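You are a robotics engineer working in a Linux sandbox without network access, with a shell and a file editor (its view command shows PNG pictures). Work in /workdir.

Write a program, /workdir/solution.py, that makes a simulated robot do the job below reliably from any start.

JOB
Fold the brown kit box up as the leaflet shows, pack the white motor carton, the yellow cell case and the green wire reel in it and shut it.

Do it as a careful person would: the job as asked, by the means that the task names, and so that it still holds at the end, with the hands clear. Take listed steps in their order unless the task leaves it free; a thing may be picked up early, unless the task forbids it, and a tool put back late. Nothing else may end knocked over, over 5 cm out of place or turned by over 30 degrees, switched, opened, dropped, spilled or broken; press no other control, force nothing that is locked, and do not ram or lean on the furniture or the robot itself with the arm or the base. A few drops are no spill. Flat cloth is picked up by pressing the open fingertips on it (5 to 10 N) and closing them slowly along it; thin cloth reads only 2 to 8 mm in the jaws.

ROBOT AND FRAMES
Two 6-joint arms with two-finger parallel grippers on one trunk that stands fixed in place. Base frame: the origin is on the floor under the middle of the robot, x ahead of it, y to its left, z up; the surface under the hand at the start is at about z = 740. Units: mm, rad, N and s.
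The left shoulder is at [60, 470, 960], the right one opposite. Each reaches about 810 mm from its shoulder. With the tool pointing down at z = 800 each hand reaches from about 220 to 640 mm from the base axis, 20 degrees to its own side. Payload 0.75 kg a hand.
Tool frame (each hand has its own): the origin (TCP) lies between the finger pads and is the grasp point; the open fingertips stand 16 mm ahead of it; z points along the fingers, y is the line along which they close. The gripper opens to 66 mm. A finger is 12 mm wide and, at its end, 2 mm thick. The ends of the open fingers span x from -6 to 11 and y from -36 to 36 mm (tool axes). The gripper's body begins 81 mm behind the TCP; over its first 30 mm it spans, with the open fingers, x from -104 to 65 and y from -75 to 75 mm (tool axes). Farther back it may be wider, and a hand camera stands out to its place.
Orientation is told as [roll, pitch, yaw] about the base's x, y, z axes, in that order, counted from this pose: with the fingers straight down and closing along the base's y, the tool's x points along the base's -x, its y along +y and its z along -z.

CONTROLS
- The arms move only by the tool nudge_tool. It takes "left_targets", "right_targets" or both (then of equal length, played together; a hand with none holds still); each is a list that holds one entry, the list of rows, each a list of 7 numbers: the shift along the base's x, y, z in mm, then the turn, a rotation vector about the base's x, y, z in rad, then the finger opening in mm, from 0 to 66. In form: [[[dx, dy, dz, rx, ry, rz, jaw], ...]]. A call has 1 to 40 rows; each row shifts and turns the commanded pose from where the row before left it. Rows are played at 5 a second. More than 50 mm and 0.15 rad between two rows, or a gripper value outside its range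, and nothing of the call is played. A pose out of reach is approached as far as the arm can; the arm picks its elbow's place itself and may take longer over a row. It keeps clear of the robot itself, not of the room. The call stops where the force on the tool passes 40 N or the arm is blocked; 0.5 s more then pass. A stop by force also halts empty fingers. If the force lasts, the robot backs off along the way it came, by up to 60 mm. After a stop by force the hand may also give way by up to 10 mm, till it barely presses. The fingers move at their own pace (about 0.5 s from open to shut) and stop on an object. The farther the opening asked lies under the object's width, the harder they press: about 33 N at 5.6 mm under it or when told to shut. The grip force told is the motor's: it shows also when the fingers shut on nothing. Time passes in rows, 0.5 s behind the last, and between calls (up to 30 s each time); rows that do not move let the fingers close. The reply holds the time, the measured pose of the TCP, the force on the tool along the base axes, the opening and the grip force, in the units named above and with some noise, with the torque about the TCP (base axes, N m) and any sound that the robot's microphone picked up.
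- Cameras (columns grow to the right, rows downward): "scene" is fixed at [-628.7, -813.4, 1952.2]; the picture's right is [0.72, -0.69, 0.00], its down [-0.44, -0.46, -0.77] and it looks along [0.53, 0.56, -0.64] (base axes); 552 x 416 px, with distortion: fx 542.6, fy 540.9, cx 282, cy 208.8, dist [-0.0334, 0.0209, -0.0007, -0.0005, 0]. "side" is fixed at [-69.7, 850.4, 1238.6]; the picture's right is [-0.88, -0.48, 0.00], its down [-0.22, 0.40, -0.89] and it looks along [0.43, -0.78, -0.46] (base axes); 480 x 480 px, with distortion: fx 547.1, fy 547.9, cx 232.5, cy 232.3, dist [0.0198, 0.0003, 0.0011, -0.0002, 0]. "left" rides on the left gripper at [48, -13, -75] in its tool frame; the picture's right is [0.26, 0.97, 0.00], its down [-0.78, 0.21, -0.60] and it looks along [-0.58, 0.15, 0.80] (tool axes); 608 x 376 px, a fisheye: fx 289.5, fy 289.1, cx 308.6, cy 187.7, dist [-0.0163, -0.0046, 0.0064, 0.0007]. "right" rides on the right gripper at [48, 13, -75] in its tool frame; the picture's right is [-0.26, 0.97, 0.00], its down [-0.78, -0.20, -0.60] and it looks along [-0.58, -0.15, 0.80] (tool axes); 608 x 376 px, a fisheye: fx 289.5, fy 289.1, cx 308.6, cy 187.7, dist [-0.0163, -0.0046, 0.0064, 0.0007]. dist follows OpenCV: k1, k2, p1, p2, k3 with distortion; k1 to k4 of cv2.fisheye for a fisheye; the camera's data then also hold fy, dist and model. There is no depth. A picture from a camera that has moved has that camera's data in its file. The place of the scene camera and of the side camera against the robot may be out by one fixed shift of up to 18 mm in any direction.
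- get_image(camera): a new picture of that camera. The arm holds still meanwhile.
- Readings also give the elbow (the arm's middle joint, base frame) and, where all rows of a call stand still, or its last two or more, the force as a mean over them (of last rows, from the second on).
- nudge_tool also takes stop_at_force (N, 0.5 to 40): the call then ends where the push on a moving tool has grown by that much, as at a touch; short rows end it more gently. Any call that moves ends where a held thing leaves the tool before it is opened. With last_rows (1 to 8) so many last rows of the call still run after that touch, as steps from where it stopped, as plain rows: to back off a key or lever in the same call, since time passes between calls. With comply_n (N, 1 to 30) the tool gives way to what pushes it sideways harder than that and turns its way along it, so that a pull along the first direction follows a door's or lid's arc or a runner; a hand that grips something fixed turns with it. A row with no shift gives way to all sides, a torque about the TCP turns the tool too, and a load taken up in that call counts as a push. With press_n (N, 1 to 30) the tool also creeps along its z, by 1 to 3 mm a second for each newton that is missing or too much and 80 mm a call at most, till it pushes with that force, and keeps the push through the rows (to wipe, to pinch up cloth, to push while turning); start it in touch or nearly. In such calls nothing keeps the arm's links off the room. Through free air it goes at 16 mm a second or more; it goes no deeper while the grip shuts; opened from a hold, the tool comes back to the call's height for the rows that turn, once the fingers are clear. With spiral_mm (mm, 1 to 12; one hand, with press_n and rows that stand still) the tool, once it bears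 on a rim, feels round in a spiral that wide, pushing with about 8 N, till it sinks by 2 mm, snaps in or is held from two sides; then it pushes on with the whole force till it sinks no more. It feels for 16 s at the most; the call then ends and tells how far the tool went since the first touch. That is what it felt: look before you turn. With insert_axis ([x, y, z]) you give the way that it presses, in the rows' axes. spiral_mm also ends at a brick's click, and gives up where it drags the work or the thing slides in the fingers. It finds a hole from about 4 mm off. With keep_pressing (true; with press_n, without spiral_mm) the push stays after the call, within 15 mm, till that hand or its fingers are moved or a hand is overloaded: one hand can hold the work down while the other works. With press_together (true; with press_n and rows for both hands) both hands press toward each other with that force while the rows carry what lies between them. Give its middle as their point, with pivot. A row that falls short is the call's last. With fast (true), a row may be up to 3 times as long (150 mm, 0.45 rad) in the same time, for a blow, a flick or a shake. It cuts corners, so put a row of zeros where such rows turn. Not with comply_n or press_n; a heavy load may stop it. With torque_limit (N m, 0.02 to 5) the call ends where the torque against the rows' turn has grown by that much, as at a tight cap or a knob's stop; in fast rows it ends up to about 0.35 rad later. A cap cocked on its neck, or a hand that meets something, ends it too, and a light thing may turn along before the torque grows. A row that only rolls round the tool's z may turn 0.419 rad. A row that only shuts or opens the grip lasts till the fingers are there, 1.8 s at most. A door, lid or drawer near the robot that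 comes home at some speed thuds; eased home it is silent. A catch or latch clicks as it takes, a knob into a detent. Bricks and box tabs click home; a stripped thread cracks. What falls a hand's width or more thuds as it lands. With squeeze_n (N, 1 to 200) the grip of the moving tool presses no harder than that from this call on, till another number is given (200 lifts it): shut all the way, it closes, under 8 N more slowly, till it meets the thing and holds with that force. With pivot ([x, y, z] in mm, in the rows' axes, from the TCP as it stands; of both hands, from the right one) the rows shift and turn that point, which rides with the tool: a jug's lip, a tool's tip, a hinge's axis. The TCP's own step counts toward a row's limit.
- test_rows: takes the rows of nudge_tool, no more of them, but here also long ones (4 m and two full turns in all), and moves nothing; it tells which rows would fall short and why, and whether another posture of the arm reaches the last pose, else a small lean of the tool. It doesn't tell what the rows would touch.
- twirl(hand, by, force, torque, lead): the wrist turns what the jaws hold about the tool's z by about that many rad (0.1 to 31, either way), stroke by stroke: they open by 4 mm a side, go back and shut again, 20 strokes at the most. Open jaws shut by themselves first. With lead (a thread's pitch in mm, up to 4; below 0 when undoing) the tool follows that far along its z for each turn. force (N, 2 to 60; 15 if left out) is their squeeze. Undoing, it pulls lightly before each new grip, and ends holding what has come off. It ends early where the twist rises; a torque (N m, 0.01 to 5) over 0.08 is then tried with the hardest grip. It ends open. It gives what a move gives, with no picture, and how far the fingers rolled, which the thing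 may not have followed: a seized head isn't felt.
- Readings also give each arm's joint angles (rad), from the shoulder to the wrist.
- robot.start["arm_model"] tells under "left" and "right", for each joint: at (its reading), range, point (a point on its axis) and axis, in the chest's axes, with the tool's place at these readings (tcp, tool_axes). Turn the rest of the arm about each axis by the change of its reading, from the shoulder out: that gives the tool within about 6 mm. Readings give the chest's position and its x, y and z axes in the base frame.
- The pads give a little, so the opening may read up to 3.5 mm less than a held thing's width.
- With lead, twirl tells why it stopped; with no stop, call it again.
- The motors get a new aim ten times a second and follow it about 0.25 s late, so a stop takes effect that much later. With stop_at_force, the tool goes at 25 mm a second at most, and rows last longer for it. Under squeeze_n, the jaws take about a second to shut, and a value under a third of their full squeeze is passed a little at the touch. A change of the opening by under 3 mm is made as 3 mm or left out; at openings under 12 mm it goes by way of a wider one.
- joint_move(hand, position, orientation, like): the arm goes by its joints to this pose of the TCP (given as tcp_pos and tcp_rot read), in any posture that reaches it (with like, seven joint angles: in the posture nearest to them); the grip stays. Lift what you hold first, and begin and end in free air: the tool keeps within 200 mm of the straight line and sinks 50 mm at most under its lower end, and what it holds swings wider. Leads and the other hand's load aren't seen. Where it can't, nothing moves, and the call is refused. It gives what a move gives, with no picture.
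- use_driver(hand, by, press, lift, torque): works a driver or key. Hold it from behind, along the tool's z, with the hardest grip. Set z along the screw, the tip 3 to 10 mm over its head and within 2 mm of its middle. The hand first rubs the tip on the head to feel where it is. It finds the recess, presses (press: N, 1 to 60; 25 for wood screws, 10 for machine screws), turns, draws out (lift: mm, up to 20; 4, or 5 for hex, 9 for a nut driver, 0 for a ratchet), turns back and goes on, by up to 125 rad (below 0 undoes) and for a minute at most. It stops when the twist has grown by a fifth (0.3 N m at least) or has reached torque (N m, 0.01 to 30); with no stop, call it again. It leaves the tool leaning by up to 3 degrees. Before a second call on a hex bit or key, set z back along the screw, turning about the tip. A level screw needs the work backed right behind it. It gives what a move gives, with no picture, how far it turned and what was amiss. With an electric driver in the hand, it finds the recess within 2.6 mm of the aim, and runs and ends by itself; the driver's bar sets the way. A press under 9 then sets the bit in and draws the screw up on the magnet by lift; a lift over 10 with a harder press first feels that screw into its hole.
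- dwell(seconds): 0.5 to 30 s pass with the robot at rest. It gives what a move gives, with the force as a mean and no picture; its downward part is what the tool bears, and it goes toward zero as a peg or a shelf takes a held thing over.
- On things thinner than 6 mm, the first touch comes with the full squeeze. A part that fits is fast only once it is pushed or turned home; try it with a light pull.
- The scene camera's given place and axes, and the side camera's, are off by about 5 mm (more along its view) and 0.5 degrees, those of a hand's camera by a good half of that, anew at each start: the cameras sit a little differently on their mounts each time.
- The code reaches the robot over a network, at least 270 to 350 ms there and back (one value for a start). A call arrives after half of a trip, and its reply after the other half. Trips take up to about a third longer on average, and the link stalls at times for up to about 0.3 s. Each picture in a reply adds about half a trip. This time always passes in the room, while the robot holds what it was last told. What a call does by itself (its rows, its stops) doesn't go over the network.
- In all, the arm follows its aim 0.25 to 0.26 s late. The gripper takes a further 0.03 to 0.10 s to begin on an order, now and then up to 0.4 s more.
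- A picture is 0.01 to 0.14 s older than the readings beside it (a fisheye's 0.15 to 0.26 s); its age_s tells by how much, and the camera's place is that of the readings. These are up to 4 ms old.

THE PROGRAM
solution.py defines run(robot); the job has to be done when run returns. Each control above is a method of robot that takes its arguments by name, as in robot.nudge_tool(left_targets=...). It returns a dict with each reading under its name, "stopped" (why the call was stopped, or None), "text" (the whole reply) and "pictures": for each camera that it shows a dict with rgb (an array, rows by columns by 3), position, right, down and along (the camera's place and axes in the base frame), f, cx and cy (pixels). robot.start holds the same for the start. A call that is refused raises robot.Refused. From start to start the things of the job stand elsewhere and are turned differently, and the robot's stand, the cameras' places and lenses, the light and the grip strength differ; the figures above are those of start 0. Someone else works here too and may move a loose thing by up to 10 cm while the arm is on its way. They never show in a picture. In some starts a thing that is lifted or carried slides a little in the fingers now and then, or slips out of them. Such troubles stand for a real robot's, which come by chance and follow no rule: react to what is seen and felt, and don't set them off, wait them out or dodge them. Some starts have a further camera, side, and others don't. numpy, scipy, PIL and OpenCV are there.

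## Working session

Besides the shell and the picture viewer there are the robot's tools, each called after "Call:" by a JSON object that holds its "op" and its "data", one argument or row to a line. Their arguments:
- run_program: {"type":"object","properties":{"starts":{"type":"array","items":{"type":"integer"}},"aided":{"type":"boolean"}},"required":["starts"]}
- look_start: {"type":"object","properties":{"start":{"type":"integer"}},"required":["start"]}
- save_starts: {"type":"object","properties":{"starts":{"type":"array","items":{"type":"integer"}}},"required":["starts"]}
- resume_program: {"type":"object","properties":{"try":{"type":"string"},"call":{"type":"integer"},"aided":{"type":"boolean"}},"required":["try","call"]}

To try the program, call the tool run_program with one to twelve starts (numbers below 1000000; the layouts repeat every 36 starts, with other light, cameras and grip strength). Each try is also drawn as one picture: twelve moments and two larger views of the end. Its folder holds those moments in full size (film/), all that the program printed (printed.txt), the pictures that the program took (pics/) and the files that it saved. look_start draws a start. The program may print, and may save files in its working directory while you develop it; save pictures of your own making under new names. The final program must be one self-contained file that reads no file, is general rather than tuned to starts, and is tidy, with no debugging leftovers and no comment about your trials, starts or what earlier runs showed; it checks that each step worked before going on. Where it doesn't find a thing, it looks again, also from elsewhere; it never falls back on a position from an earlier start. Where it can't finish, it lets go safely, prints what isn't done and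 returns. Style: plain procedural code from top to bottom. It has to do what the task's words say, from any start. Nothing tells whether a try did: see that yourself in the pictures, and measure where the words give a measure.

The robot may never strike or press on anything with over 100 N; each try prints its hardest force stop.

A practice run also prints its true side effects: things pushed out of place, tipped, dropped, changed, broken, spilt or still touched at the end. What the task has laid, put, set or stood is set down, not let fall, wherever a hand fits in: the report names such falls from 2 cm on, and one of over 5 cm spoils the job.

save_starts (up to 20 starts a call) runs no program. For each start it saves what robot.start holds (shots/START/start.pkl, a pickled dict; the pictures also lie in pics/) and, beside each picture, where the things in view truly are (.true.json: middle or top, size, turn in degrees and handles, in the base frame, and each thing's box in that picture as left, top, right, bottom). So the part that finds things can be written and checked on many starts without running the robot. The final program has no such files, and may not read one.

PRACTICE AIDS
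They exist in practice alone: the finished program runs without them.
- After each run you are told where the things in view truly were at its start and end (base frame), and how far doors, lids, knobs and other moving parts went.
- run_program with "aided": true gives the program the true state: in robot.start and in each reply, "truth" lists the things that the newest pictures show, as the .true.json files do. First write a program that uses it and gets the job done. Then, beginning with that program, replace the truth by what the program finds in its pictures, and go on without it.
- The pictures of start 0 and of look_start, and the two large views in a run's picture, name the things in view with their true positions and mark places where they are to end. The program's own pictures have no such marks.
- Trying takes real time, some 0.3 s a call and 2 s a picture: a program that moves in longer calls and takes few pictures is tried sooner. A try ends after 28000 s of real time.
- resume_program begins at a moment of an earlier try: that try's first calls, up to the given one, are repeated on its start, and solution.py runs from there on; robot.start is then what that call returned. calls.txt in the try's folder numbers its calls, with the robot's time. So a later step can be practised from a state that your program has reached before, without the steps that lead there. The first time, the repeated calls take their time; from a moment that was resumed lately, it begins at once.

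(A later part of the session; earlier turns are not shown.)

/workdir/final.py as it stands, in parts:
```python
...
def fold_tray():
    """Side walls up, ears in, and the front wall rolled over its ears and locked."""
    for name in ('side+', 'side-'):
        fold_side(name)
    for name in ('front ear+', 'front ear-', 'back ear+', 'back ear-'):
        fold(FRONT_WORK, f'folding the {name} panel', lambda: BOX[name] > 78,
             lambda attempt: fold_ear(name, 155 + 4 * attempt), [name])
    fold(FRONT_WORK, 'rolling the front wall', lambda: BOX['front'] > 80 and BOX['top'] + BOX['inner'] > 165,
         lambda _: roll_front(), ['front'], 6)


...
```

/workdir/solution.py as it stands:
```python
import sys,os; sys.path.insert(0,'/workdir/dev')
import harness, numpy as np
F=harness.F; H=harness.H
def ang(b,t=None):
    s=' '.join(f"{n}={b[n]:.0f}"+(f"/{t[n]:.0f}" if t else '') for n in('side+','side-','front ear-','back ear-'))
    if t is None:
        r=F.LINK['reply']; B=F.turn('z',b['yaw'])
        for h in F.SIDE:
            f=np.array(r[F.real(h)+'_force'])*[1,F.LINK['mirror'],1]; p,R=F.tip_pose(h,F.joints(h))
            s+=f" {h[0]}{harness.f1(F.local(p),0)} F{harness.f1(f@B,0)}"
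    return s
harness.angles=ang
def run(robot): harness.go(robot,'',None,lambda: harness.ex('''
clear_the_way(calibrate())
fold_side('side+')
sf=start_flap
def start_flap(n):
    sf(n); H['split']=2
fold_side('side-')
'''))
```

Call:
{"op": "run_program", "data": {
  "starts": [109,97],
  "aided": true
}}

```text
start 109: the program ran to its end; ended at 466 s after 280 calls; force stops 0; side effects: none; picture: runs/152_start109/film.png
truly, at the start (base frame, mm): brown kit box middle [446.0, 82.0, 741.0], turned 168.0 degrees; white motor carton middle [637.0, 466.0, 755.0], turned 142.0 degrees; brown kit box inside top [446.0, 80.0, 743.0], turned 168.0 degrees; yellow cell case middle [535.0, -374.0, 751.0], turned -113.0 degrees; green wire reel middle [513.0, 460.0, 754.0], turned 64.0 degrees; brown kit box right back ear middle [313.0, -8.0, 741.0], turned to 0.0 degrees (shut 90.0, open 0.0); brown kit box right front ear middle [362.0, 220.0, 741.0], turned to -0.0 degrees (shut 90.0, open 0.0); brown kit box inner wall middle [482.0, 249.0, 741.0], turned to 0.0 degrees (shut 90.0, open 0.0); brown kit box right lid wing middle [298.0, -122.0, 741.0], turned to 0.0 degrees (shut 90.0, open 0.0); brown kit box wall top middle [477.0, 223.0, 741.0], turned to -0.0 degrees (shut 90.0, open 0.0); brown kit box front wall middle [471.0, 195.0, 741.0], turned to -0.0 degrees (shut 90.0, open 0.0); brown kit box back wall middle [421.0, -32.0, 741.0], turned to -0.0 degrees (shut 90.0, open 0.0); brown kit box right side middle [337.0, 105.0, 741.0], turned to 0.0 degrees (shut 90.0, open 0.0); brown kit box lid middle [398.0, -140.0, 741.0], turned to 0.0 degrees (shut 90.0, open 0.0); brown kit box left front ear middle [579.0, 173.0, 741.0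], turned to -0.0 degrees (shut 90.0, open 0.0); brown kit box lid flap middle [375.0, -244.0, 741.0], turned to 0.0 degrees (shut 90.0, open 0.0)
truly, at the end (base frame, mm): brown kit box middle [411.0, 69.0, 741.0], turned -179.0 degrees; white motor carton middle [637.0, 466.0, 755.0], turned 142.0 degrees; brown kit box inside top [411.0, 67.0, 743.0], turned -179.0 degrees; yellow cell case middle [535.0, -374.0, 751.0], turned -113.0 degrees; green wire reel middle [513.0, 460.0, 754.0], turned 64.0 degrees; brown kit box lid flap middle [418.0, -264.0, 742.0], turned to 0.1 degrees (shut 90.0, open 0.0); brown kit box inner wall middle [407.0, 241.0, 742.0], turned to 0.0 degrees (shut 90.0, open 0.0); brown kit box wall top middle [407.0, 213.0, 742.0], turned to -0.0 degrees (shut 90.0, open 0.0); brown kit box left front ear middle [513.0, 181.0, 767.0], turned to -43.5 degrees (shut 90.0, open 0.0); brown kit box lid middle [416.0, -158.0, 741.0], turned to 0.0 degrees (shut 90.0, open 0.0); brown kit box right front ear middle [302.0, 178.0, 765.0], turned to -39.4 degrees (shut 90.0, open 0.0); brown kit box front wall middle [408.0, 185.0, 742.0], turned to 0.1 degrees (shut 90.0, open 0.0); brown kit box right lid wing middle [315.0, -164.0, 742.0], turned to 0.1 degrees (shut 90.0, open 0.0); brown kit box left lid wing middle [517.0, -159.0, 742.0], turned to 0.2 degrees (shut 90.0, open 0.0); brown kit box left side middle [495.0, 71.0, 766.0], turned to 94.2 degrees (shut 90.0, open 0.0); brown kit box right side middle [323.0, 67.0, 766.0], turned to 88.4 degrees (shut 90.0, open 0.0)
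truly, parts that move: brown kit box right back ear turns from 90 (shut) to 0 (open) degrees: 0 at the start, -74.5 to 0.1 on the way, -39.4 at the end; brown kit box right front ear turns from 90 (shut) to 0 (open) degrees: -0 at the start, -74.5 to -0 on the way, -39.4 at the end; brown kit box inner wall turns from 90 (shut) to 0 (open) degrees: 0 at the start, 0 to 0 on the way, 0 at the end; brown kit box right lid wing turns from 90 (shut) to 0 (open) degrees: 0 at the start, 0 to 0.1 on the way, 0.1 at the end; brown kit box wall top turns from 90 (shut) to 0 (open) degrees: -0 at the start, -0 to -0 on the way, -0 at the end; brown kit box front wall turns from 90 (shut) to 0 (open) degrees: -0 at the start, -0 to 0.3 on the way, 0.1 at the end; brown kit box back wall turns from 90 (shut) to 0 (open) degrees: -0 at the start, -0 to 0.2 on the way, -0 at the end; brown kit box right side turns from 90 (shut) to 0 (open) degrees: 0 at the start, 0 to 159.7 on the way, 88.4 at the end

start 97: the program ran to its end; ended at 429 s after 267 calls; force stops 0; side effects: none; picture: runs/152_start97/film.png
truly, at the start (base frame, mm): brown kit box middle [409.0, 84.0, 741.0], turned 158.0 degrees; white motor carton middle [381.0, 368.0, 755.0], turned 160.0 degrees; brown kit box inside top [408.0, 82.0, 743.0], turned 158.0 degrees; yellow cell case middle [359.0, -373.0, 751.0], turned 38.0 degrees; green wire reel middle [600.0, 307.0, 754.0], turned 99.0 degrees; brown kit box back wall middle [366.0, -25.0, 741.0], turned to -0.0 degrees (shut 90.0, open 0.0); brown kit box lid middle [326.0, -128.0, 741.0], turned to 0.0 degrees (shut 90.0, open 0.0); brown kit box right front ear middle [349.0, 234.0, 741.0], turned to -0.0 degrees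 (shut 90.0, open 0.0); brown kit box right back ear middle [263.0, 17.0, 741.0], turned to 0.0 degrees (shut 90.0, open 0.0); brown kit box right lid wing middle [230.0, -94.0, 741.0], turned to 0.0 degrees (shut 90.0, open 0.0); brown kit box left back ear middle [470.0, -65.0, 741.0], turned to 0.0 degrees (shut 90.0, open 0.0); brown kit box inner wall middle [472.0, 243.0, 741.0], turned to 0.0 degrees (shut 90.0, open 0.0); brown kit box left lid wing middle [418.0, -168.0, 741.0], turned to 0.0 degrees (shut 90.0, open 0.0); brown kit box wall top middle [462.0, 218.0, 741.0], turned to -0.0 degrees (shut 90.0, open 0.0); brown kit box front wall middle [452.0, 192.0, 741.0], turned to -0.0 degrees (shut 90.0, open 0.0); brown kit box lid flap middle [286.0, -227.0, 741.0], turned to 0.0 degrees (shut 90.0, open 0.0)
truly, at the end (base frame, mm): brown kit box middle [406.0, 65.0, 741.0], turned -178.0 degrees; white motor carton middle [381.0, 368.0, 755.0], turned 160.0 degrees; brown kit box inside top [406.0, 63.0, 743.0], turned -178.0 degrees; yellow cell case middle [359.0, -373.0, 751.0], turned 38.0 degrees; green wire reel middle [595.0, 361.0, 754.0], turned 114.0 degrees; brown kit box lid flap middle [417.0, -269.0, 742.0], turned to 0.2 degrees (shut 90.0, open 0.0); brown kit box inner wall middle [401.0, 236.0, 742.0], turned to -0.0 degrees (shut 90.0, open 0.0); brown kit box wall top middle [401.0, 209.0, 742.0], turned to -0.0 degrees (shut 90.0, open 0.0); brown kit box left front ear middle [506.0, 178.0, 767.0], turned to -41.1 degrees (shut 90.0, open 0.0); brown kit box lid middle [413.0, -163.0, 742.0], turned to -0.0 degrees (shut 90.0, open 0.0); brown kit box front wall middle [402.0, 181.0, 742.0], turned to 0.2 degrees (shut 90.0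, open 0.0); brown kit box right front ear middle [295.0, 172.0, 763.0], turned to -38.7 degrees (shut 90.0, open 0.0); brown kit box right lid wing middle [312.0, -169.0, 742.0], turned to 0.2 degrees (shut 90.0, open 0.0); brown kit box left lid wing middle [515.0, -163.0, 742.0], turned to 0.2 degrees (shut 90.0, open 0.0); brown kit box left side middle [491.0, 67.0, 766.0], turned to 94.1 degrees (shut 90.0, open 0.0); brown kit box back wall middle [410.0, -52.0, 742.0], turned to 0.0 degrees (shut 90.0, open 0.0)
truly, parts that move: brown kit box back wall turns from 90 (shut) to 0 (open) degrees: -0 at the start, -0 to 0.2 on the way, 0 at the end; brown kit box lid turns from 90 (shut) to 0 (open) degrees: 0 at the start, -0.1 to 0 on the way, -0 at the end; brown kit box right front ear turns from 90 (shut) to 0 (open) degrees: -0 at the start, -73.8 to -0 on the way, -38.7 at the end; brown kit box right back ear turns from 90 (shut) to 0 (open) degrees: 0 at the start, -73.8 to 0.1 on the way, -39.3 at the end; brown kit box right lid wing turns from 90 (shut) to 0 (open) degrees: 0 at the start, 0 to 0.2 on the way, 0.2 at the end; brown kit box left back ear turns from 90 (shut) to 0 (open) degrees: 0 at the start, -75.1 to 0.4 on the way, -41.1 at the end; brown kit box inner wall turns from 90 (shut) to 0 (open) degrees: 0 at the start, 0 to 0 on the way, -0 at the end; brown kit box left lid wing turns from 90 (shut) to 0 (open) degrees: 0 at the start, 0 to 0.2 on the way, 0.2 at the end
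folding the side- panel: the robot has eased off
```

```bash
cd /workdir; cp good_149.py solution.py; grep -n "row " -B1 runs/152_start109/log.txt | grep "row " | sed -n 4,26p | sed 's/front ear-/fe/;s/back ear-/be/;s/side+=[0-9]* //' | cut -c1-150; grep -n "^def has_eased_off" -A10 final.py
```

```text
103:      row 6 [410.7 68.0 181.0] side-=12 fe=0 be=0 l[-103 -65 8] F[-14 8 -4] r[54 12 4] F[-2 -2 23]
105:      row 8 [410.6 68.0 181.0] side-=14 fe=0 be=0 l[-101 -66 8] F[-8 3 -3] r[54 11 5] F[-1 -1 24]
107:      row 10 [410.6 68.0 181.1] side-=19 fe=0 be=0 l[-99 -65 13] F[-16 5 -5] r[54 11 5] F[-0 0 24]
109:      row 12 [410.6 68.0 181.0] side-=23 fe=0 be=0 l[-98 -66 16] F[-19 6 -4] r[54 11 5] F[0 1 25]
111:      row 14 [410.5 68.0 181.1] side-=30 fe=0 be=0 l[-96 -66 22] F[-20 6 -5] r[54 11 5] F[-0 0 25]
113:      row 16 [410.1 68.2 181.2] side-=38 fe=0 be=0 l[-92 -65 28] F[-18 6 -4] r[54 11 5] F[0 1 24]
115:      row 18 [410.1 68.1 181.2] side-=51 fe=0 be=0 l[-90 -66 35] F[-16 7 -5] r[54 11 5] F[0 -1 23]
117:      row 20 [410.1 68.2 181.2] side-=62 fe=0 be=0 l[-86 -66 40] F[-16 8 -3] r[54 11 5] F[0 0 23]
119:      row 22 [409.9 68.2 181.2] side-=74 fe=0 be=0 l[-81 -66 42] F[-15 8 -4] r[54 11 5] F[-0 -1 23]
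121:      row 24 [409.9 68.2 181.3] side-=86 fe=0 be=0 l[-77 -66 45] F[-15 8 -4] r[54 11 5] F[1 0 23]
123:      row 26 [409.8 68.2 181.3] side-=97 fe=0 be=0 l[-70 -66 44] F[-11 4 -4] r[54 11 5] F[-0 0 24]
125:      row 28 [409.9 68.3 181.4] side-=108 fe=0 be=0 l[-62 -66 43] F[-13 6 0] r[54 11 5] F[-1 -0 22]
127:      row 30 [409.8 68.3 181.4] side-=120 fe=0 be=0 l[-53 -65 40] F[-11 5 -0] r[54 11 5] F[1 0 24]
129:      row 32 [409.8 68.3 181.4] side-=134 fe=-0 be=-0 l[-46 -65 33] F[-11 5 1] r[54 11 5] F[-0 -1 23]
131:      row 34 [409.6 68.3 181.4] side-=135 fe=-1 be=-1 l[-45 -65 32] F[-9 2 2] r[55 12 5] F[0 2 22]
133:      row 36 [409.7 68.3 181.4] side-=139 fe=-9 be=-9 l[-43 -65 31] F[-9 2 8] r[55 12 5] F[0 -0 23]
135:      row 38 [409.6 68.3 181.4] side-=142 fe=-17 be=-17 l[-41 -65 29] F[-9 0 9] r[55 12 5] F[-1 -1 24]
137:      row 40 [409.6 68.3 181.4] side-=146 fe=-27 be=-27 l[-40 -65 26] F[-10 2 12] r[55 12 5] F[-0 -1 23]
139:      row 2 [409.6 68.3 181.5] side-=149 fe=-36 be=-36 l[-39 -65 25] F[-9 2 15] r[55 12 5] F[-0 -0 24]
141:      row 4 [409.5 68.2 181.4] side-=154 fe=-55 be=-55 l[-37 -64 22] F[-5 -0 13] r[55 12 5] F[0 -0 24]
143:      row 6 [409.6 68.2 181.4] side-=160 fe=-76 be=-76 l[-34 -65 17] F[-6 1 16] r[55 12 5] F[-0 -1 22]
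145:      row 8 [409.6 68.2 181.4] side-=161 fe=-78 be=-78 l[-35 -65 17] F[-5 2 18] r[55 12 5] F[0 0 23]
147:      row 2 [409.5 68.2 181.4] side-=148 fe=-46 be=-46 l[-37 -65 24] F[4 -4 1] r[55 12 5] F[1 2 26]
218:def has_eased_off():
219-    """Whether a hand that should press hard hardly presses: overloaded between two calls, the robot lets up untold."""
220-    return any(ARM[hand]['push'][2] < -18 and LINK['reply'][real(hand) + '_force'][2] < 6 for hand in SIDE)
221-
222-
223-def follow(paths, **options):
224-    """Plays each hand's path of (tip, axes, jaw[, push[, at]]); a shorter path holds its end."""
225-    count = max(len(path) for path in paths.values())
226-    paths = {hand: (path + path[-1:] * count)[:count] for hand, path in paths.items()}
227-    for start in range(0, count, 40):
228-        kept = {hand: dict(ARM[hand]) for hand in paths}
```

```bash
cd /workdir; cmp solution.py good_149.py && cmp solution.py runs/151_start115/solution.py && echo "solution.py is the tested file"
```

```text
solution.py is the tested file
```

Call:
{"op": "run_program", "data": {
  "starts": [116,117,118,119,120,121,122,123,124,125]
}}

```text
start 116: the program ran to its end; ended at 1295 s after 664 calls; force stops 0; side effects: none; picture: runs/153_start116/film.png
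truly, at the start (base frame, mm): brown kit box middle [441.0, 72.0, 741.0], turned 174.0 degrees; white motor carton middle [569.0, 294.0, 755.0], turned 59.0 degrees; brown kit box inside top [441.0, 70.0, 743.0], turned 174.0 degrees; yellow cell case middle [561.0, -455.0, 751.0], turned -21.0 degrees; green wire reel middle [534.0, 426.0, 754.0], turned -53.0 degrees; brown kit box right lid wing middle [317.0, -147.0, 741.0], turned to 0.0 degrees (shut 90.0, open 0.0); brown kit box right front ear middle [343.0, 200.0, 741.0], turned to -0.0 degrees (shut 90.0, open 0.0); brown kit box right back ear middle [319.0, -32.0, 741.0], turned to 0.0 degrees (shut 90.0, open 0.0); brown kit box lid middle [418.0, -154.0, 741.0], turned to 0.0 degrees (shut 90.0, open 0.0); brown kit box wall top middle [456.0, 216.0, 741.0], turned to -0.0 degrees (shut 90.0, open 0.0); brown kit box inner wall middle [459.0, 243.0, 741.0], turned to 0.0 degrees (shut 90.0, open 0.0); brown kit box front wall middle [453.0, 188.0, 741.0], turned to -0.0 degrees (shut 90.0, open 0.0); brown kit box back wall middle [429.0, -43.0, 741.0], turned to -0.0 degrees (shut 90.0, open 0.0); brown kit box right side middle [330.0, 84.0, 741.0], turned to 0.0 degrees (shut 90.0, open 0.0); brown kit box lid flap middle [407.0, -260.0, 741.0], turned to 0.0 degrees (shut 90.0, open 0.0); brown kit box left lid wing middle [518.0, -167.0, 741.0], turned to 0.0 degrees (shut 90.0, open 0.0)
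truly, at the end (base frame, mm): brown kit box middle [463.0, 13.0, 741.0], turned 91.0 degrees; white motor carton middle [482.0, 44.0, 758.0], turned 1.0 degrees; brown kit box inside top [462.0, 13.0, 743.0], turned 91.0 degrees; yellow cell case middle [486.0, -20.0, 754.0], turned 1.0 degrees; green wire reel middle [410.0, 10.0, 757.0], turned -52.0 degrees; brown kit box right lid wing middle [459.0, 95.0, 769.0], turned to 87.9 degrees (shut 90.0, open 0.0); brown kit box right side middle [462.0, 99.0, 766.0], turned to 90.4 degrees (shut 90.0, open 0.0); brown kit box left lid wing middle [462.0, -70.0, 769.0], turned to 88.1 degrees (shut 90.0, open 0.0); brown kit box left side middle [465.0, -73.0, 766.0], turned to 91.3 degrees (shut 90.0, open 0.0); brown kit box right back ear middle [374.0, 70.0, 766.0], turned to 89.6 degrees (shut 90.0, open 0.0); brown kit box left back ear middle [376.0, -47.0, 765.0], turned to 89.6 degrees (shut 90.0, open 0.0); brown kit box lid middle [458.0, 13.0, 788.0], turned to 91.9 degrees (shut 90.0, open 0.0); brown kit box left front ear middle [553.0, -42.0, 765.0], turned to 89.6 degrees (shut 90.0, open 0.0); brown kit box back wall middle [372.0, 11.0, 766.0], turned to 89.8 degrees (shut 90.0, open 0.0); brown kit box wall top middle [552.0, 15.0, 791.0], turned to 89.0 degrees (shut 90.0, open 0.0); brown kit box lid flap middle [541.0, 14.0, 766.0], turned to 97.1 degrees (shut 90.0, open 0.0)
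truly, parts that move: brown kit box right lid wing turns from 90 (shut) to 0 (open) degrees: 0 at the start, 0 to 129.4 on the way, 87.9 at the end; brown kit box right front ear turns from 90 (shut) to 0 (open) degrees: -0 at the start, -73.4 to 154.1 on the way, 89.6 at the end; brown kit box right back ear turns from 90 (shut) to 0 (open) degrees: 0 at the start, -73.3 to 154.4 on the way, 89.6 at the end; brown kit box lid turns from 90 (shut) to 0 (open) degrees: 0 at the start, -1.2 to 91.9 on the way, 91.9 at the end; brown kit box wall top turns from 90 (shut) to 0 (open) degrees: -0 at the start, -0.1 to 92.9 on the way, 89 at the end; brown kit box inner wall turns from 90 (shut) to 0 (open) degrees: 0 at the start, 0 to 138.7 on the way, 90.2 at the end; brown kit box front wall turns from 90 (shut) to 0 (open) degrees: -0 at the start, -7.3 to 90.7 on the way, 89.4 at the end; brown kit box back wall turns from 90 (shut) to 0 (open) degrees: -0 at the start, -2.3 to 90.5 on the way, 89.8 at the end
The box is folded, packed and shut.

start 117: the program ran to its end; ended at 1430 s after 742 calls; force stops 1, the hardest at 40 N; side effects: none; picture: runs/153_start117/film.png
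truly, at the start (base frame, mm): brown kit box middle [359.0, 115.0, 741.0], turned -153.0 degrees; white motor carton middle [347.0, 408.0, 755.0], turned 122.0 degrees; brown kit box inside top [360.0, 114.0, 743.0], turned -153.0 degrees; yellow cell case middle [433.0, -281.0, 751.0], turned 0.0 degrees; green wire reel middle [508.0, 380.0, 754.0], turned 45.0 degrees; brown kit box right back ear middle [312.0, -38.0, 741.0], turned to 0.0 degrees (shut 90.0, open 0.0); brown kit box back wall middle [412.0, 12.0, 741.0], turned to -0.0 degrees (shut 90.0, open 0.0); brown kit box right lid wing middle [373.0, -136.0, 741.0], turned to 0.0 degrees (shut 90.0, open 0.0); brown kit box lid middle [462.0, -87.0, 741.0], turned to 0.0 degrees (shut 90.0, open 0.0); brown kit box right side middle [260.0, 65.0, 741.0], turned to 0.0 degrees (shut 90.0, open 0.0); brown kit box left back ear middle [510.0, 62.0, 741.0], turned to 0.0 degrees (shut 90.0, open 0.0); brown kit box left front ear middle [405.0, 270.0, 741.0], turned to -0.0 degrees (shut 90.0, open 0.0); brown kit box left lid wing middle [554.0, -44.0, 741.0], turned to 0.0 degrees (shut 90.0, open 0.0); brown kit box lid flap middle [510.0, -182.0, 741.0], turned to 0.0 degrees (shut 90.0, open 0.0); brown kit box left side middle [458.0, 166.0, 741.0], turned to 0.0 degrees (shut 90.0, open 0.0); brown kit box inner wall middle [281.0, 268.0, 741.0], turned to 0.0 degrees (shut 90.0, open 0.0)
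truly, at the end (base frame, mm): brown kit box middle [463.0, 21.0, 741.0], turned 89.0 degrees; white motor carton middle [479.0, 55.0, 758.0], turned -1.0 degrees; brown kit box inside top [461.0, 21.0, 743.0], turned 89.0 degrees; yellow cell case middle [483.0, -9.0, 754.0], turned 179.0 degrees; green wire reel middle [412.0, 21.0, 757.0], turned 59.0 degrees; brown kit box right lid wing middle [462.0, 103.0, 769.0], turned to 88.0 degrees (shut 90.0, open 0.0); brown kit box right side middle [464.0, 107.0, 766.0], turned to 90.6 degrees (shut 90.0, open 0.0); brown kit box left lid wing middle [459.0, -62.0, 769.0], turned to 88.1 degrees (shut 90.0, open 0.0); brown kit box left side middle [461.0, -65.0, 766.0], turned to 91.3 degrees (shut 90.0, open 0.0); brown kit box right back ear middle [375.0, 81.0, 766.0], turned to 89.6 degrees (shut 90.0, open 0.0); brown kit box left back ear middle [373.0, -36.0, 765.0], turned to 89.7 degrees (shut 90.0, open 0.0); box leaflet middle [678.0, 175.0, 873.0], turned -88.0 degrees; brown kit box lid middle [458.0, 21.0, 788.0], turned to 91.7 degrees (shut 90.0, open 0.0); brown kit box right front ear middle [552.0, 76.0, 766.0], turned to 89.6 degrees (shut 90.0, open 0.0); brown kit box left front ear middle [550.0, -37.0, 765.0], turned to 89.6 degrees (shut 90.0, open 0.0); brown kit box back wall middle [371.0, 22.0, 766.0], turned to 90.1 degrees (shut 90.0, open 0.0)
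truly, parts that move: brown kit box right back ear turns from 90 (shut) to 0 (open) degrees: 0 at the start, -77.3 to 153.6 on the way, 89.6 at the end; brown kit box back wall turns from 90 (shut) to 0 (open) degrees: -0 at the start, -2.3 to 90.5 on the way, 90.1 at the end; brown kit box right lid wing turns from 90 (shut) to 0 (open) degrees: 0 at the start, 0 to 129.2 on the way, 88 at the end; brown kit box lid turns from 90 (shut) to 0 (open) degrees: 0 at the start, -1.2 to 91.8 on the way, 91.7 at the end; brown kit box right side turns from 90 (shut) to 0 (open) degrees: 0 at the start, 0 to 160.5 on the way, 90.6 at the end; brown kit box left back ear turns from 90 (shut) to 0 (open) degrees: 0 at the start, -75.8 to 157.1 on the way, 89.7 at the end; brown kit box left front ear turns from 90 (shut) to 0 (open) degrees: -0 at the start, -75.8 to 155.7 on the way, 89.6 at the end; brown kit box left lid wing turns from 90 (shut) to 0 (open) degrees: 0 at the start, 0 to 128.3 on the way, 88.1 at the end
folding the side+ panel: stopped in row 20 (left hand): the force on the tool passed its limit at 40 N (the readings are from after the stop); the commanded pose is now the measured one
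folding the side+ panel: the side+ panel slipped from the fingers
packing the motor carton: the motor carton is not in the fingers
The box is folded, packed and shut.

start 118: the program ran to its end; ended at 1653 s after 897 calls; force stops 0; side effects: none; picture: runs/153_start118/film.png
truly, at the start (base frame, mm): brown kit box middle [461.0, 8.0, 741.0], turned 154.0 degrees; white motor carton middle [537.0, 289.0, 755.0], turned 47.0 degrees; brown kit box inside top [460.0, 7.0, 743.0], turned 154.0 degrees; yellow cell case middle [412.0, -428.0, 751.0], turned 173.0 degrees; green wire reel middle [292.0, 293.0, 754.0], turned -179.0 degrees; brown kit box right lid wing middle [268.0, -153.0, 741.0], turned to 0.0 degrees (shut 90.0, open 0.0); brown kit box lid middle [360.0, -195.0, 741.0], turned to 0.0 degrees (shut 90.0, open 0.0); brown kit box back wall middle [409.0, -96.0, 741.0], turned to -0.0 degrees (shut 90.0, open 0.0); brown kit box right back ear middle [310.0, -46.0, 741.0], turned to 0.0 degrees (shut 90.0, open 0.0); brown kit box right front ear middle [414.0, 163.0, 741.0], turned to -0.0 degrees (shut 90.0, open 0.0); brown kit box lid flap middle [313.0, -291.0, 741.0], turned to 0.0 degrees (shut 90.0, open 0.0); brown kit box left lid wing middle [449.0, -243.0, 741.0], turned to 0.0 degrees (shut 90.0, open 0.0); brown kit box right side middle [361.0, 58.0, 741.0], turned to 0.0 degrees (shut 90.0, open 0.0); brown kit box left back ear middle [509.0, -145.0, 741.0], turned to 0.0 degrees (shut 90.0, open 0.0); brown kit box wall top middle [525.0, 137.0, 741.0], turned to -0.0 degrees (shut 90.0, open 0.0); brown kit box front wall middle [513.0, 112.0, 741.0], turned to -0.0 degrees (shut 90.0, open 0.0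)
truly, at the end (base frame, mm): brown kit box middle [503.0, 7.0, 741.0], turned 79.0 degrees; white motor carton middle [528.0, 33.0, 758.0], turned 169.0 degrees; brown kit box inside top [501.0, 7.0, 743.0], turned 79.0 degrees; yellow cell case middle [514.0, -32.0, 754.0], turned -11.0 degrees; green wire reel middle [447.0, 15.0, 757.0], turned -159.0 degrees; brown kit box left lid wing middle [486.0, -74.0, 774.0], turned to 88.2 degrees (shut 90.0, open 0.0); brown kit box left side middle [486.0, -78.0, 766.0], turned to 91.1 degrees (shut 90.0, open 0.0); brown kit box right back ear middle [427.0, 81.0, 765.0], turned to 90.0 degrees (shut 90.0, open 0.0); brown kit box right lid wing middle [518.0, 88.0, 774.0], turned to 88.2 degrees (shut 90.0, open 0.0); brown kit box right side middle [519.0, 91.0, 766.0], turned to 91.0 degrees (shut 90.0, open 0.0); brown kit box left back ear middle [405.0, -34.0, 765.0], turned to 90.0 degrees (shut 90.0, open 0.0); brown kit box left front ear middle [579.0, -66.0, 765.0], turned to 89.6 degrees (shut 90.0, open 0.0); brown kit box back wall middle [413.0, 24.0, 766.0], turned to 90.5 degrees (shut 90.0, open 0.0); brown kit box lid middle [498.0, 8.0, 793.0], turned to 87.8 degrees (shut 90.0, open 0.0); brown kit box wall top middle [590.0, -10.0, 791.0], turned to 88.5 degrees (shut 90.0, open 0.0); brown kit box lid flap middle [602.0, -13.0, 791.0], turned to 15.7 degrees (shut 90.0, open 0.0)
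truly, parts that move: brown kit box right lid wing turns from 90 (shut) to 0 (open) degrees: 0 at the start, 0 to 129.1 on the way, 88.2 at the end; brown kit box lid turns from 90 (shut) to 0 (open) degrees: 0 at the start, -1.1 to 89 on the way, 87.8 at the end; brown kit box back wall turns from 90 (shut) to 0 (open) degrees: -0 at the start, -2.2 to 90.5 on the way, 90.5 at the end; brown kit box right back ear turns from 90 (shut) to 0 (open) degrees: 0 at the start, -76.5 to 154 on the way, 90 at the end; brown kit box right front ear turns from 90 (shut) to 0 (open) degrees: -0 at the start, -76.5 to 154.3 on the way, 89.6 at the end; brown kit box lid flap turns from 90 (shut) to 0 (open) degrees: 0 at the start, -4.4 to 147.7 on the way, 15.7 at the end; brown kit box left lid wing turns from 90 (shut) to 0 (open) degrees: 0 at the start, 0 to 127.6 on the way, 88.2 at the end; brown kit box right side turns from 90 (shut) to 0 (open) degrees: 0 at the start, 0 to 160.3 on the way, 91 at the end
folding the side+ panel: the side+ panel slipped from the fingers
folding the side+ panel: the side+ panel slipped from the fingers
folding the side- panel: the side- panel slipped from the fingers
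packing the motor carton: the motor carton is not in the fingers
The box is folded, packed and shut.

start 119: the program ran to its end; ended at 1198 s after 616 calls; force stops 0; side effects: none; picture: runs/153_start119/film.png
truly, at the start (base frame, mm): brown kit box middle [456.0, 160.0, 741.0], turned 179.0 degrees; white motor carton middle [634.0, 448.0, 755.0], turned -137.0 degrees; brown kit box inside top [456.0, 159.0, 743.0], turned 179.0 degrees; yellow cell case middle [437.0, -359.0, 751.0], turned -99.0 degrees; green wire reel middle [502.0, 500.0, 754.0], turned -91.0 degrees; brown kit box right back ear middle [343.0, 46.0, 741.0], turned to 0.0 degrees (shut 90.0, open 0.0); brown kit box right front ear middle [347.0, 279.0, 741.0], turned to -0.0 degrees (shut 90.0, open 0.0); brown kit box right lid wing middle [351.0, -69.0, 741.0], turned to 0.0 degrees (shut 90.0, open 0.0); brown kit box inner wall middle [458.0, 332.0, 741.0], turned to 0.0 degrees (shut 90.0, open 0.0); brown kit box wall top middle [458.0, 304.0, 741.0], turned to -0.0 degrees (shut 90.0, open 0.0); brown kit box back wall middle [454.0, 44.0, 741.0], turned to -0.0 degrees (shut 90.0, open 0.0); brown kit box front wall middle [458.0, 276.0, 741.0], turned to -0.0 degrees (shut 90.0, open 0.0); brown kit box lid middle [452.0, -67.0, 741.0], turned to 0.0 degrees (shut 90.0, open 0.0); brown kit box right side middle [345.0, 162.0, 741.0], turned to 0.0 degrees (shut 90.0, open 0.0); brown kit box lid flap middle [451.0, -173.0, 741.0], turned to 0.0 degrees (shut 90.0, open 0.0); brown kit box left back ear middle [565.0, 43.0, 741.0], turned to 0.0 degrees (shut 90.0, open 0.0)
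truly, at the end (base frame, mm): brown kit box middle [459.0, 18.0, 741.0], turned 90.0 degrees; white motor carton middle [477.0, 52.0, 758.0], turned 0.0 degrees; brown kit box inside top [457.0, 18.0, 743.0], turned 90.0 degrees; yellow cell case middle [473.0, -12.0, 754.0], turned 0.0 degrees; green wire reel middle [401.0, 20.0, 757.0], turned -91.0 degrees; brown kit box right lid wing middle [457.0, 101.0, 769.0], turned to 87.9 degrees (shut 90.0, open 0.0); brown kit box right side middle [459.0, 105.0, 766.0], turned to 90.5 degrees (shut 90.0, open 0.0); brown kit box left lid wing middle [457.0, -64.0, 769.0], turned to 88.1 degrees (shut 90.0, open 0.0); brown kit box left side middle [459.0, -68.0, 766.0], turned to 91.3 degrees (shut 90.0, open 0.0); brown kit box right back ear middle [371.0, 77.0, 766.0], turned to 89.6 degrees (shut 90.0, open 0.0); brown kit box left back ear middle [371.0, -40.0, 765.0], turned to 89.6 degrees (shut 90.0, open 0.0); brown kit box right front ear middle [548.0, 75.0, 766.0], turned to 89.6 degrees (shut 90.0, open 0.0); brown kit box lid middle [454.0, 18.0, 788.0], turned to 91.8 degrees (shut 90.0, open 0.0); brown kit box left front ear middle [547.0, -38.0, 765.0], turned to 89.6 degrees (shut 90.0, open 0.0); brown kit box back wall middle [367.0, 18.0, 766.0], turned to 90.0 degrees (shut 90.0, open 0.0); brown kit box wall top middle [548.0, 18.0, 791.0], turned to 90.5 degrees (shut 90.0, open 0.0)
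truly, parts that move: brown kit box right back ear turns from 90 (shut) to 0 (open) degrees: 0 at the start, -73 to 154.6 on the way, 89.6 at the end; brown kit box right front ear turns from 90 (shut) to 0 (open) degrees: -0 at the start, -73.1 to 154.6 on the way, 89.6 at the end; brown kit box right lid wing turns from 90 (shut) to 0 (open) degrees: 0 at the start, 0 to 129.1 on the way, 87.9 at the end; brown kit box inner wall turns from 90 (shut) to 0 (open) degrees: 0 at the start, 0 to 139.7 on the way, 88.7 at the end; brown kit box wall top turns from 90 (shut) to 0 (open) degrees: -0 at the start, -0.2 to 95 on the way, 90.5 at the end; brown kit box back wall turns from 90 (shut) to 0 (open) degrees: -0 at the start, -2.5 to 90.5 on the way, 90 at the end; brown kit box front wall turns from 90 (shut) to 0 (open) degrees: -0 at the start, -8.6 to 90.7 on the way, 89.4 at the end; brown kit box lid turns from 90 (shut) to 0 (open) degrees: 0 at the start, -1.2 to 91.9 on the way, 91.8 at the end
The box is folded, packed and shut.

start 120: the program ran to its end; ended at 1336 s after 700 calls; force stops 1, the hardest at 40 N; side effects: none; picture: runs/153_start120/film.png
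truly, at the start (base frame, mm): brown kit box middle [484.0, 14.0, 741.0], turned 177.0 degrees; white motor carton middle [549.0, 335.0, 755.0], turned 42.0 degrees; brown kit box inside top [484.0, 13.0, 743.0], turned 177.0 degrees; yellow cell case middle [427.0, -408.0, 751.0], turned 103.0 degrees; green wire reel middle [350.0, 328.0, 754.0], turned -59.0 degrees; brown kit box right back ear middle [367.0, -95.0, 741.0], turned to 0.0 degrees (shut 90.0, open 0.0); brown kit box right lid wing middle [371.0, -211.0, 741.0], turned to 0.0 degrees (shut 90.0, open 0.0); brown kit box inner wall middle [494.0, 186.0, 741.0], turned to 0.0 degrees (shut 90.0, open 0.0); brown kit box back wall middle [478.0, -102.0, 741.0], turned to -0.0 degrees (shut 90.0, open 0.0); brown kit box right side middle [373.0, 20.0, 741.0], turned to 0.0 degrees (shut 90.0, open 0.0); brown kit box wall top middle [492.0, 158.0, 741.0], turned to -0.0 degrees (shut 90.0, open 0.0); brown kit box lid middle [472.0, -213.0, 741.0], turned to 0.0 degrees (shut 90.0, open 0.0); brown kit box right front ear middle [380.0, 137.0, 741.0], turned to -0.0 degrees (shut 90.0, open 0.0); brown kit box front wall middle [491.0, 130.0, 741.0], turned to -0.0 degrees (shut 90.0, open 0.0); brown kit box lid flap middle [467.0, -319.0, 741.0], turned to 0.0 degrees (shut 90.0, open 0.0); brown kit box left front ear middle [602.0, 126.0, 741.0], turned to -0.0 degrees (shut 90.0, open 0.0)
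truly, at the end (base frame, mm): brown kit box middle [455.0, 13.0, 741.0], turned 91.0 degrees; white motor carton middle [473.0, 46.0, 758.0], turned -180.0 degrees; brown kit box inside top [454.0, 13.0, 743.0], turned 91.0 degrees; yellow cell case middle [473.0, -18.0, 754.0], turned -179.0 degrees; green wire reel middle [403.0, 13.0, 757.0], turned -45.0 degrees; brown kit box right side middle [454.0, 100.0, 766.0], turned to 90.6 degrees (shut 90.0, open 0.0); brown kit box right lid wing middle [452.0, 96.0, 768.0], turned to 88.0 degrees (shut 90.0, open 0.0); brown kit box left side middle [456.0, -73.0, 766.0], turned to 91.2 degrees (shut 90.0, open 0.0); brown kit box left lid wing middle [454.0, -69.0, 768.0], turned to 88.1 degrees (shut 90.0, open 0.0); brown kit box right back ear middle [366.0, 71.0, 766.0], turned to 89.7 degrees (shut 90.0, open 0.0); brown kit box left back ear middle [368.0, -46.0, 765.0], turned to 89.7 degrees (shut 90.0, open 0.0); brown kit box right front ear middle [543.0, 71.0, 766.0], turned to 89.6 degrees (shut 90.0, open 0.0); brown kit box lid middle [450.0, 13.0, 788.0], turned to 91.8 degrees (shut 90.0, open 0.0); brown kit box left front ear middle [544.0, -42.0, 765.0], turned to 89.6 degrees (shut 90.0, open 0.0); brown kit box back wall middle [364.0, 12.0, 766.0], turned to 90.2 degrees (shut 90.0, open 0.0); brown kit box wall top middle [544.0, 14.0, 791.0], turned to 86.6 degrees (shut 90.0, open 0.0)
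truly, parts that move: brown kit box right back ear turns from 90 (shut) to 0 (open) degrees: 0 at the start, -75.9 to 154.1 on the way, 89.7 at the end; brown kit box right lid wing turns from 90 (shut) to 0 (open) degrees: 0 at the start, 0 to 129.3 on the way, 88 at the end; brown kit box inner wall turns from 90 (shut) to 0 (open) degrees: 0 at the start, 0 to 140.2 on the way, 92.6 at the end; brown kit box back wall turns from 90 (shut) to 0 (open) degrees: -0 at the start, -2.3 to 90.5 on the way, 90.2 at the end; brown kit box right side turns from 90 (shut) to 0 (open) degrees: 0 at the start, 0 to 160.1 on the way, 90.6 at the end; brown kit box wall top turns from 90 (shut) to 0 (open) degrees: -0 at the start, -0.1 to 89.1 on the way, 86.6 at the end; brown kit box lid turns from 90 (shut) to 0 (open) degrees: 0 at the start, -1.2 to 91.8 on the way, 91.8 at the end; brown kit box right front ear turns from 90 (shut) to 0 (open) degrees: -0 at the start, -75.9 to 154.3 on the way, 89.6 at the end
folding the side+ panel: stopped in row 18 (left hand): the force on the tool passed its limit at 40 N (the readings are from after the stop); the commanded pose is now the measured one
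folding the side+ panel: the side+ panel slipped from the fingers
The box is folded, packed and shut.

start 121: the program ran to its end; ended at 1268 s after 654 calls; force stops 1, the hardest at 40 N; side effects: none; picture: runs/153_start121/film.png
truly, at the start (base frame, mm): brown kit box middle [424.0, -4.0, 741.0], turned 172.0 degrees; white motor carton middle [397.0, 407.0, 755.0], turned -170.0 degrees; brown kit box inside top [424.0, -6.0, 743.0], turned 172.0 degrees; yellow cell case middle [402.0, -403.0, 751.0], turned 171.0 degrees; green wire reel middle [285.0, 298.0, 754.0], turned -109.0 degrees; brown kit box inner wall middle [447.0, 166.0, 741.0], turned to 0.0 degrees (shut 90.0, open 0.0); brown kit box wall top middle [443.0, 139.0, 741.0], turned to -0.0 degrees (shut 90.0, open 0.0); brown kit box right front ear middle [330.0, 127.0, 741.0], turned to -0.0 degrees (shut 90.0, open 0.0); brown kit box front wall middle [440.0, 111.0, 741.0], turned to -0.0 degrees (shut 90.0, open 0.0); brown kit box right back ear middle [299.0, -105.0, 741.0], turned to 0.0 degrees (shut 90.0, open 0.0); brown kit box right side middle [314.0, 10.0, 741.0], turned to 0.0 degrees (shut 90.0, open 0.0); brown kit box left front ear middle [550.0, 98.0, 741.0], turned to -0.0 degrees (shut 90.0, open 0.0); brown kit box back wall middle [409.0, -120.0, 741.0], turned to -0.0 degrees (shut 90.0, open 0.0); brown kit box right lid wing middle [294.0, -220.0, 741.0], turned to 0.0 degrees (shut 90.0, open 0.0); brown kit box lid middle [395.0, -230.0, 741.0], turned to 0.0 degrees (shut 90.0, open 0.0); box leaflet middle [679.0, 37.0, 873.0], turned -91.0 degrees
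truly, at the end (base frame, mm): brown kit box middle [459.0, 20.0, 741.0], turned 90.0 degrees; white motor carton middle [478.0, 53.0, 758.0], turned -179.0 degrees; brown kit box inside top [458.0, 20.0, 743.0], turned 90.0 degrees; yellow cell case middle [476.0, -11.0, 754.0], turned 0.0 degrees; green wire reel middle [405.0, 19.0, 757.0], turned -77.0 degrees; brown kit box right side middle [459.0, 107.0, 766.0], turned to 90.6 degrees (shut 90.0, open 0.0); brown kit box right lid wing middle [457.0, 103.0, 768.0], turned to 87.9 degrees (shut 90.0, open 0.0); brown kit box left side middle [460.0, -66.0, 766.0], turned to 91.3 degrees (shut 90.0, open 0.0); brown kit box left lid wing middle [458.0, -62.0, 768.0], turned to 88.1 degrees (shut 90.0, open 0.0); brown kit box right back ear middle [371.0, 79.0, 766.0], turned to 89.7 degrees (shut 90.0, open 0.0); brown kit box left back ear middle [371.0, -39.0, 765.0], turned to 89.7 degrees (shut 90.0, open 0.0); brown kit box lid middle [455.0, 20.0, 787.0], turned to 91.8 degrees (shut 90.0, open 0.0); brown kit box right front ear middle [547.0, 78.0, 766.0], turned to 89.6 degrees (shut 90.0, open 0.0); brown kit box left front ear middle [548.0, -36.0, 765.0], turned to 89.6 degrees (shut 90.0, open 0.0); brown kit box back wall middle [368.0, 20.0, 766.0], turned to 90.2 degrees (shut 90.0, open 0.0); brown kit box wall top middle [548.0, 21.0, 791.0], turned to 88.2 degrees (shut 90.0, open 0.0)
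truly, parts that move: brown kit box inner wall turns from 90 (shut) to 0 (open) degrees: 0 at the start, 0 to 140.4 on the way, 91 at the end; brown kit box wall top turns from 90 (shut) to 0 (open) degrees: -0 at the start, -0.2 to 93.1 on the way, 88.2 at the end; brown kit box right front ear turns from 90 (shut) to 0 (open) degrees: -0 at the start, -73.1 to 154.3 on the way, 89.6 at the end; brown kit box front wall turns from 90 (shut) to 0 (open) degrees: -0 at the start, -7.2 to 90.7 on the way, 89.4 at the end; brown kit box right back ear turns from 90 (shut) to 0 (open) degrees: 0 at the start, -73.1 to 154.6 on the way, 89.7 at the end; brown kit box right side turns from 90 (shut) to 0 (open) degrees: 0 at the start, 0 to 159.3 on the way, 90.6 at the end; brown kit box left front ear turns from 90 (shut) to 0 (open) degrees: -0 at the start, -74.9 to 155.7 on the way, 89.6 at the end; brown kit box back wall turns from 90 (shut) to 0 (open) degrees: -0 at the start, -2.2 to 90.5 on the way, 90.2 at the end
moving the cell case aside: stopped in row 2 (right hand): the force on the tool passed its limit at 40 N (the readings are from after the stop); the commanded pose is now the measured one
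The box is folded, packed and shut.

start 122: the program ran to its end; ended at 1228 s after 621 calls; force stops 0; side effects: none; picture: runs/153_start122/film.png
truly, at the start (base frame, mm): brown kit box middle [398.0, -18.0, 741.0], turned 173.0 degrees; white motor carton middle [512.0, 276.0, 755.0], turned -154.0 degrees; brown kit box inside top [398.0, -20.0, 743.0], turned 173.0 degrees; yellow cell case middle [334.0, -409.0, 751.0], turned -22.0 degrees; green wire reel middle [361.0, 366.0, 754.0], turned 20.0 degrees; brown kit box back wall middle [385.0, -133.0, 741.0], turned to -0.0 degrees (shut 90.0, open 0.0); brown kit box right back ear middle [274.0, -120.0, 741.0], turned to 0.0 degrees (shut 90.0, open 0.0); brown kit box inner wall middle [418.0, 153.0, 741.0], turned to 0.0 degrees (shut 90.0, open 0.0); brown kit box wall top middle [415.0, 125.0, 741.0], turned to -0.0 degrees (shut 90.0, open 0.0); brown kit box front wall middle [411.0, 98.0, 741.0], turned to -0.0 degrees (shut 90.0, open 0.0); brown kit box lid middle [372.0, -244.0, 741.0], turned to 0.0 degrees (shut 90.0, open 0.0); brown kit box right lid wing middle [271.0, -235.0, 741.0], turned to 0.0 degrees (shut 90.0, open 0.0); brown kit box right front ear middle [301.0, 111.0, 741.0], turned to -0.0 degrees (shut 90.0, open 0.0); brown kit box right side middle [288.0, -5.0, 741.0], turned to 0.0 degrees (shut 90.0, open 0.0); brown kit box left back ear middle [495.0, -146.0, 741.0], turned to 0.0 degrees (shut 90.0, open 0.0); brown kit box left front ear middle [522.0, 86.0, 741.0], turned to -0.0 degrees (shut 90.0, open 0.0)
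truly, at the end (base frame, mm): brown kit box middle [472.0, 16.0, 741.0], turned 92.0 degrees; white motor carton middle [487.0, 50.0, 758.0], turned 2.0 degrees; brown kit box inside top [470.0, 15.0, 743.0], turned 92.0 degrees; yellow cell case middle [490.0, -19.0, 754.0], turned -178.0 degrees; green wire reel middle [418.0, 12.0, 757.0], turned 38.0 degrees; brown kit box right lid wing middle [466.0, 98.0, 769.0], turned to 87.9 degrees (shut 90.0, open 0.0); brown kit box right side middle [468.0, 102.0, 766.0], turned to 90.5 degrees (shut 90.0, open 0.0); brown kit box left lid wing middle [473.0, -67.0, 769.0], turned to 88.1 degrees (shut 90.0, open 0.0); brown kit box left side middle [475.0, -70.0, 766.0], turned to 91.2 degrees (shut 90.0, open 0.0); brown kit box left back ear middle [386.0, -46.0, 765.0], turned to 89.6 degrees (shut 90.0, open 0.0); brown kit box right back ear middle [381.0, 71.0, 766.0], turned to 89.6 degrees (shut 90.0, open 0.0); brown kit box right front ear middle [558.0, 76.0, 766.0], turned to 89.6 degrees (shut 90.0, open 0.0); brown kit box lid middle [466.0, 15.0, 788.0], turned to 91.8 degrees (shut 90.0, open 0.0); box leaflet middle [707.0, -140.0, 873.0], turned -93.0 degrees; brown kit box left front ear middle [562.0, -38.0, 765.0], turned to 89.6 degrees (shut 90.0, open 0.0); brown kit box back wall middle [380.0, 12.0, 766.0], turned to 89.8 degrees (shut 90.0, open 0.0)
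truly, parts that move: brown kit box back wall turns from 90 (shut) to 0 (open) degrees: -0 at the start, -2.2 to 90.5 on the way, 89.8 at the end; brown kit box right back ear turns from 90 (shut) to 0 (open) degrees: 0 at the start, -71.5 to 154.5 on the way, 89.6 at the end; brown kit box inner wall turns from 90 (shut) to 0 (open) degrees: 0 at the start, 0 to 138.2 on the way, 89.2 at the end; brown kit box wall top turns from 90 (shut) to 0 (open) degrees: -0 at the start, -0.1 to 95 on the way, 90 at the end; brown kit box front wall turns from 90 (shut) to 0 (open) degrees: -0 at the start, -7.7 to 90.7 on the way, 89.4 at the end; brown kit box lid turns from 90 (shut) to 0 (open) degrees: 0 at the start, -1.1 to 91.9 on the way, 91.8 at the end; brown kit box right lid wing turns from 90 (shut) to 0 (open) degrees: 0 at the start, 0 to 129.3 on the way, 87.9 at the end; brown kit box right front ear turns from 90 (shut) to 0 (open) degrees: -0 at the start, -71.6 to 154.5 on the way, 89.6 at the end
The box is folded, packed and shut.

start 123: the program ran to its end; ended at 1211 s after 640 calls; force stops 0; side effects: none; picture: runs/153_start123/film.png
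truly, at the start (base frame, mm): brown kit box middle [447.0, 87.0, 741.0], turned 151.0 degrees; white motor carton middle [394.0, 409.0, 755.0], turned 170.0 degrees; brown kit box inside top [446.0, 86.0, 743.0], turned 151.0 degrees; yellow cell case middle [354.0, -367.0, 751.0], turned -137.0 degrees; green wire reel middle [368.0, 298.0, 754.0], turned -73.0 degrees; brown kit box lid middle [336.0, -111.0, 741.0], turned to 0.0 degrees (shut 90.0, open 0.0); brown kit box back wall middle [390.0, -14.0, 741.0], turned to -0.0 degrees (shut 90.0, open 0.0); brown kit box right lid wing middle [246.0, -65.0, 741.0], turned to 0.0 degrees (shut 90.0, open 0.0); brown kit box left lid wing middle [422.0, -163.0, 741.0], turned to 0.0 degrees (shut 90.0, open 0.0); brown kit box right back ear middle [293.0, 41.0, 741.0], turned to 0.0 degrees (shut 90.0, open 0.0); brown kit box left back ear middle [487.0, -68.0, 741.0], turned to 0.0 degrees (shut 90.0, open 0.0); brown kit box right front ear middle [407.0, 244.0, 741.0], turned to -0.0 degrees (shut 90.0, open 0.0); brown kit box lid flap middle [284.0, -204.0, 741.0], turned to 0.0 degrees (shut 90.0, open 0.0); brown kit box inner wall middle [530.0, 237.0, 741.0], turned to 0.0 degrees (shut 90.0, open 0.0); brown kit box wall top middle [517.0, 213.0, 741.0], turned to -0.0 degrees (shut 90.0, open 0.0); brown kit box front wall middle [503.0, 189.0, 741.0], turned to -0.0 degrees (shut 90.0, open 0.0)
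truly, at the end (base frame, mm): brown kit box middle [467.0, 15.0, 741.0], turned 91.0 degrees; white motor carton middle [485.0, 47.0, 758.0], turned 1.0 degrees; brown kit box inside top [465.0, 15.0, 743.0], turned 91.0 degrees; yellow cell case middle [484.0, -18.0, 754.0], turned 1.0 degrees; green wire reel middle [410.0, 14.0, 757.0], turned -27.0 degrees; brown kit box right side middle [465.0, 101.0, 766.0], turned to 90.7 degrees (shut 90.0, open 0.0); brown kit box right lid wing middle [463.0, 98.0, 768.0], turned to 88.0 degrees (shut 90.0, open 0.0); brown kit box left side middle [468.0, -71.0, 766.0], turned to 91.3 degrees (shut 90.0, open 0.0); brown kit box left lid wing middle [466.0, -67.0, 768.0], turned to 88.1 degrees (shut 90.0, open 0.0); brown kit box right back ear middle [377.0, 72.0, 766.0], turned to 89.7 degrees (shut 90.0, open 0.0); brown kit box left back ear middle [380.0, -45.0, 765.0], turned to 89.7 degrees (shut 90.0, open 0.0); brown kit box right front ear middle [554.0, 74.0, 766.0], turned to 89.6 degrees (shut 90.0, open 0.0); brown kit box lid middle [462.0, 15.0, 788.0], turned to 91.7 degrees (shut 90.0, open 0.0); brown kit box left front ear middle [556.0, -40.0, 765.0], turned to 89.6 degrees (shut 90.0, open 0.0); brown kit box back wall middle [375.0, 14.0, 766.0], turned to 90.2 degrees (shut 90.0, open 0.0); brown kit box wall top middle [555.0, 17.0, 791.0], turned to 87.7 degrees (shut 90.0, open 0.0)
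truly, parts that move: brown kit box lid turns from 90 (shut) to 0 (open) degrees: 0 at the start, -1.2 to 91.8 on the way, 91.7 at the end; brown kit box back wall turns from 90 (shut) to 0 (open) degrees: -0 at the start, -2.3 to 90.5 on the way, 90.2 at the end; brown kit box right lid wing turns from 90 (shut) to 0 (open) degrees: 0 at the start, 0 to 129.1 on the way, 88 at the end; brown kit box left lid wing turns from 90 (shut) to 0 (open) degrees: 0 at the start, 0 to 127.6 on the way, 88.1 at the end; brown kit box right back ear turns from 90 (shut) to 0 (open) degrees: 0 at the start, -74.3 to 154.6 on the way, 89.7 at the end; brown kit box left back ear turns from 90 (shut) to 0 (open) degrees: 0 at the start, -74.5 to 154.6 on the way, 89.7 at the end; brown kit box right front ear turns from 90 (shut) to 0 (open) degrees: -0 at the start, -74.3 to 154.4 on the way, 89.6 at the end; brown kit box lid flap turns from 90 (shut) to 0 (open) degrees: 0 at the start, 0 to 165.2 on the way, 95.5 at the end
The box is folded, packed and shut.

start 124: the program ran to its end; ended at 1347 s after 706 calls; force stops 1, the hardest at 40 N; side effects: none; picture: runs/153_start124/film.png
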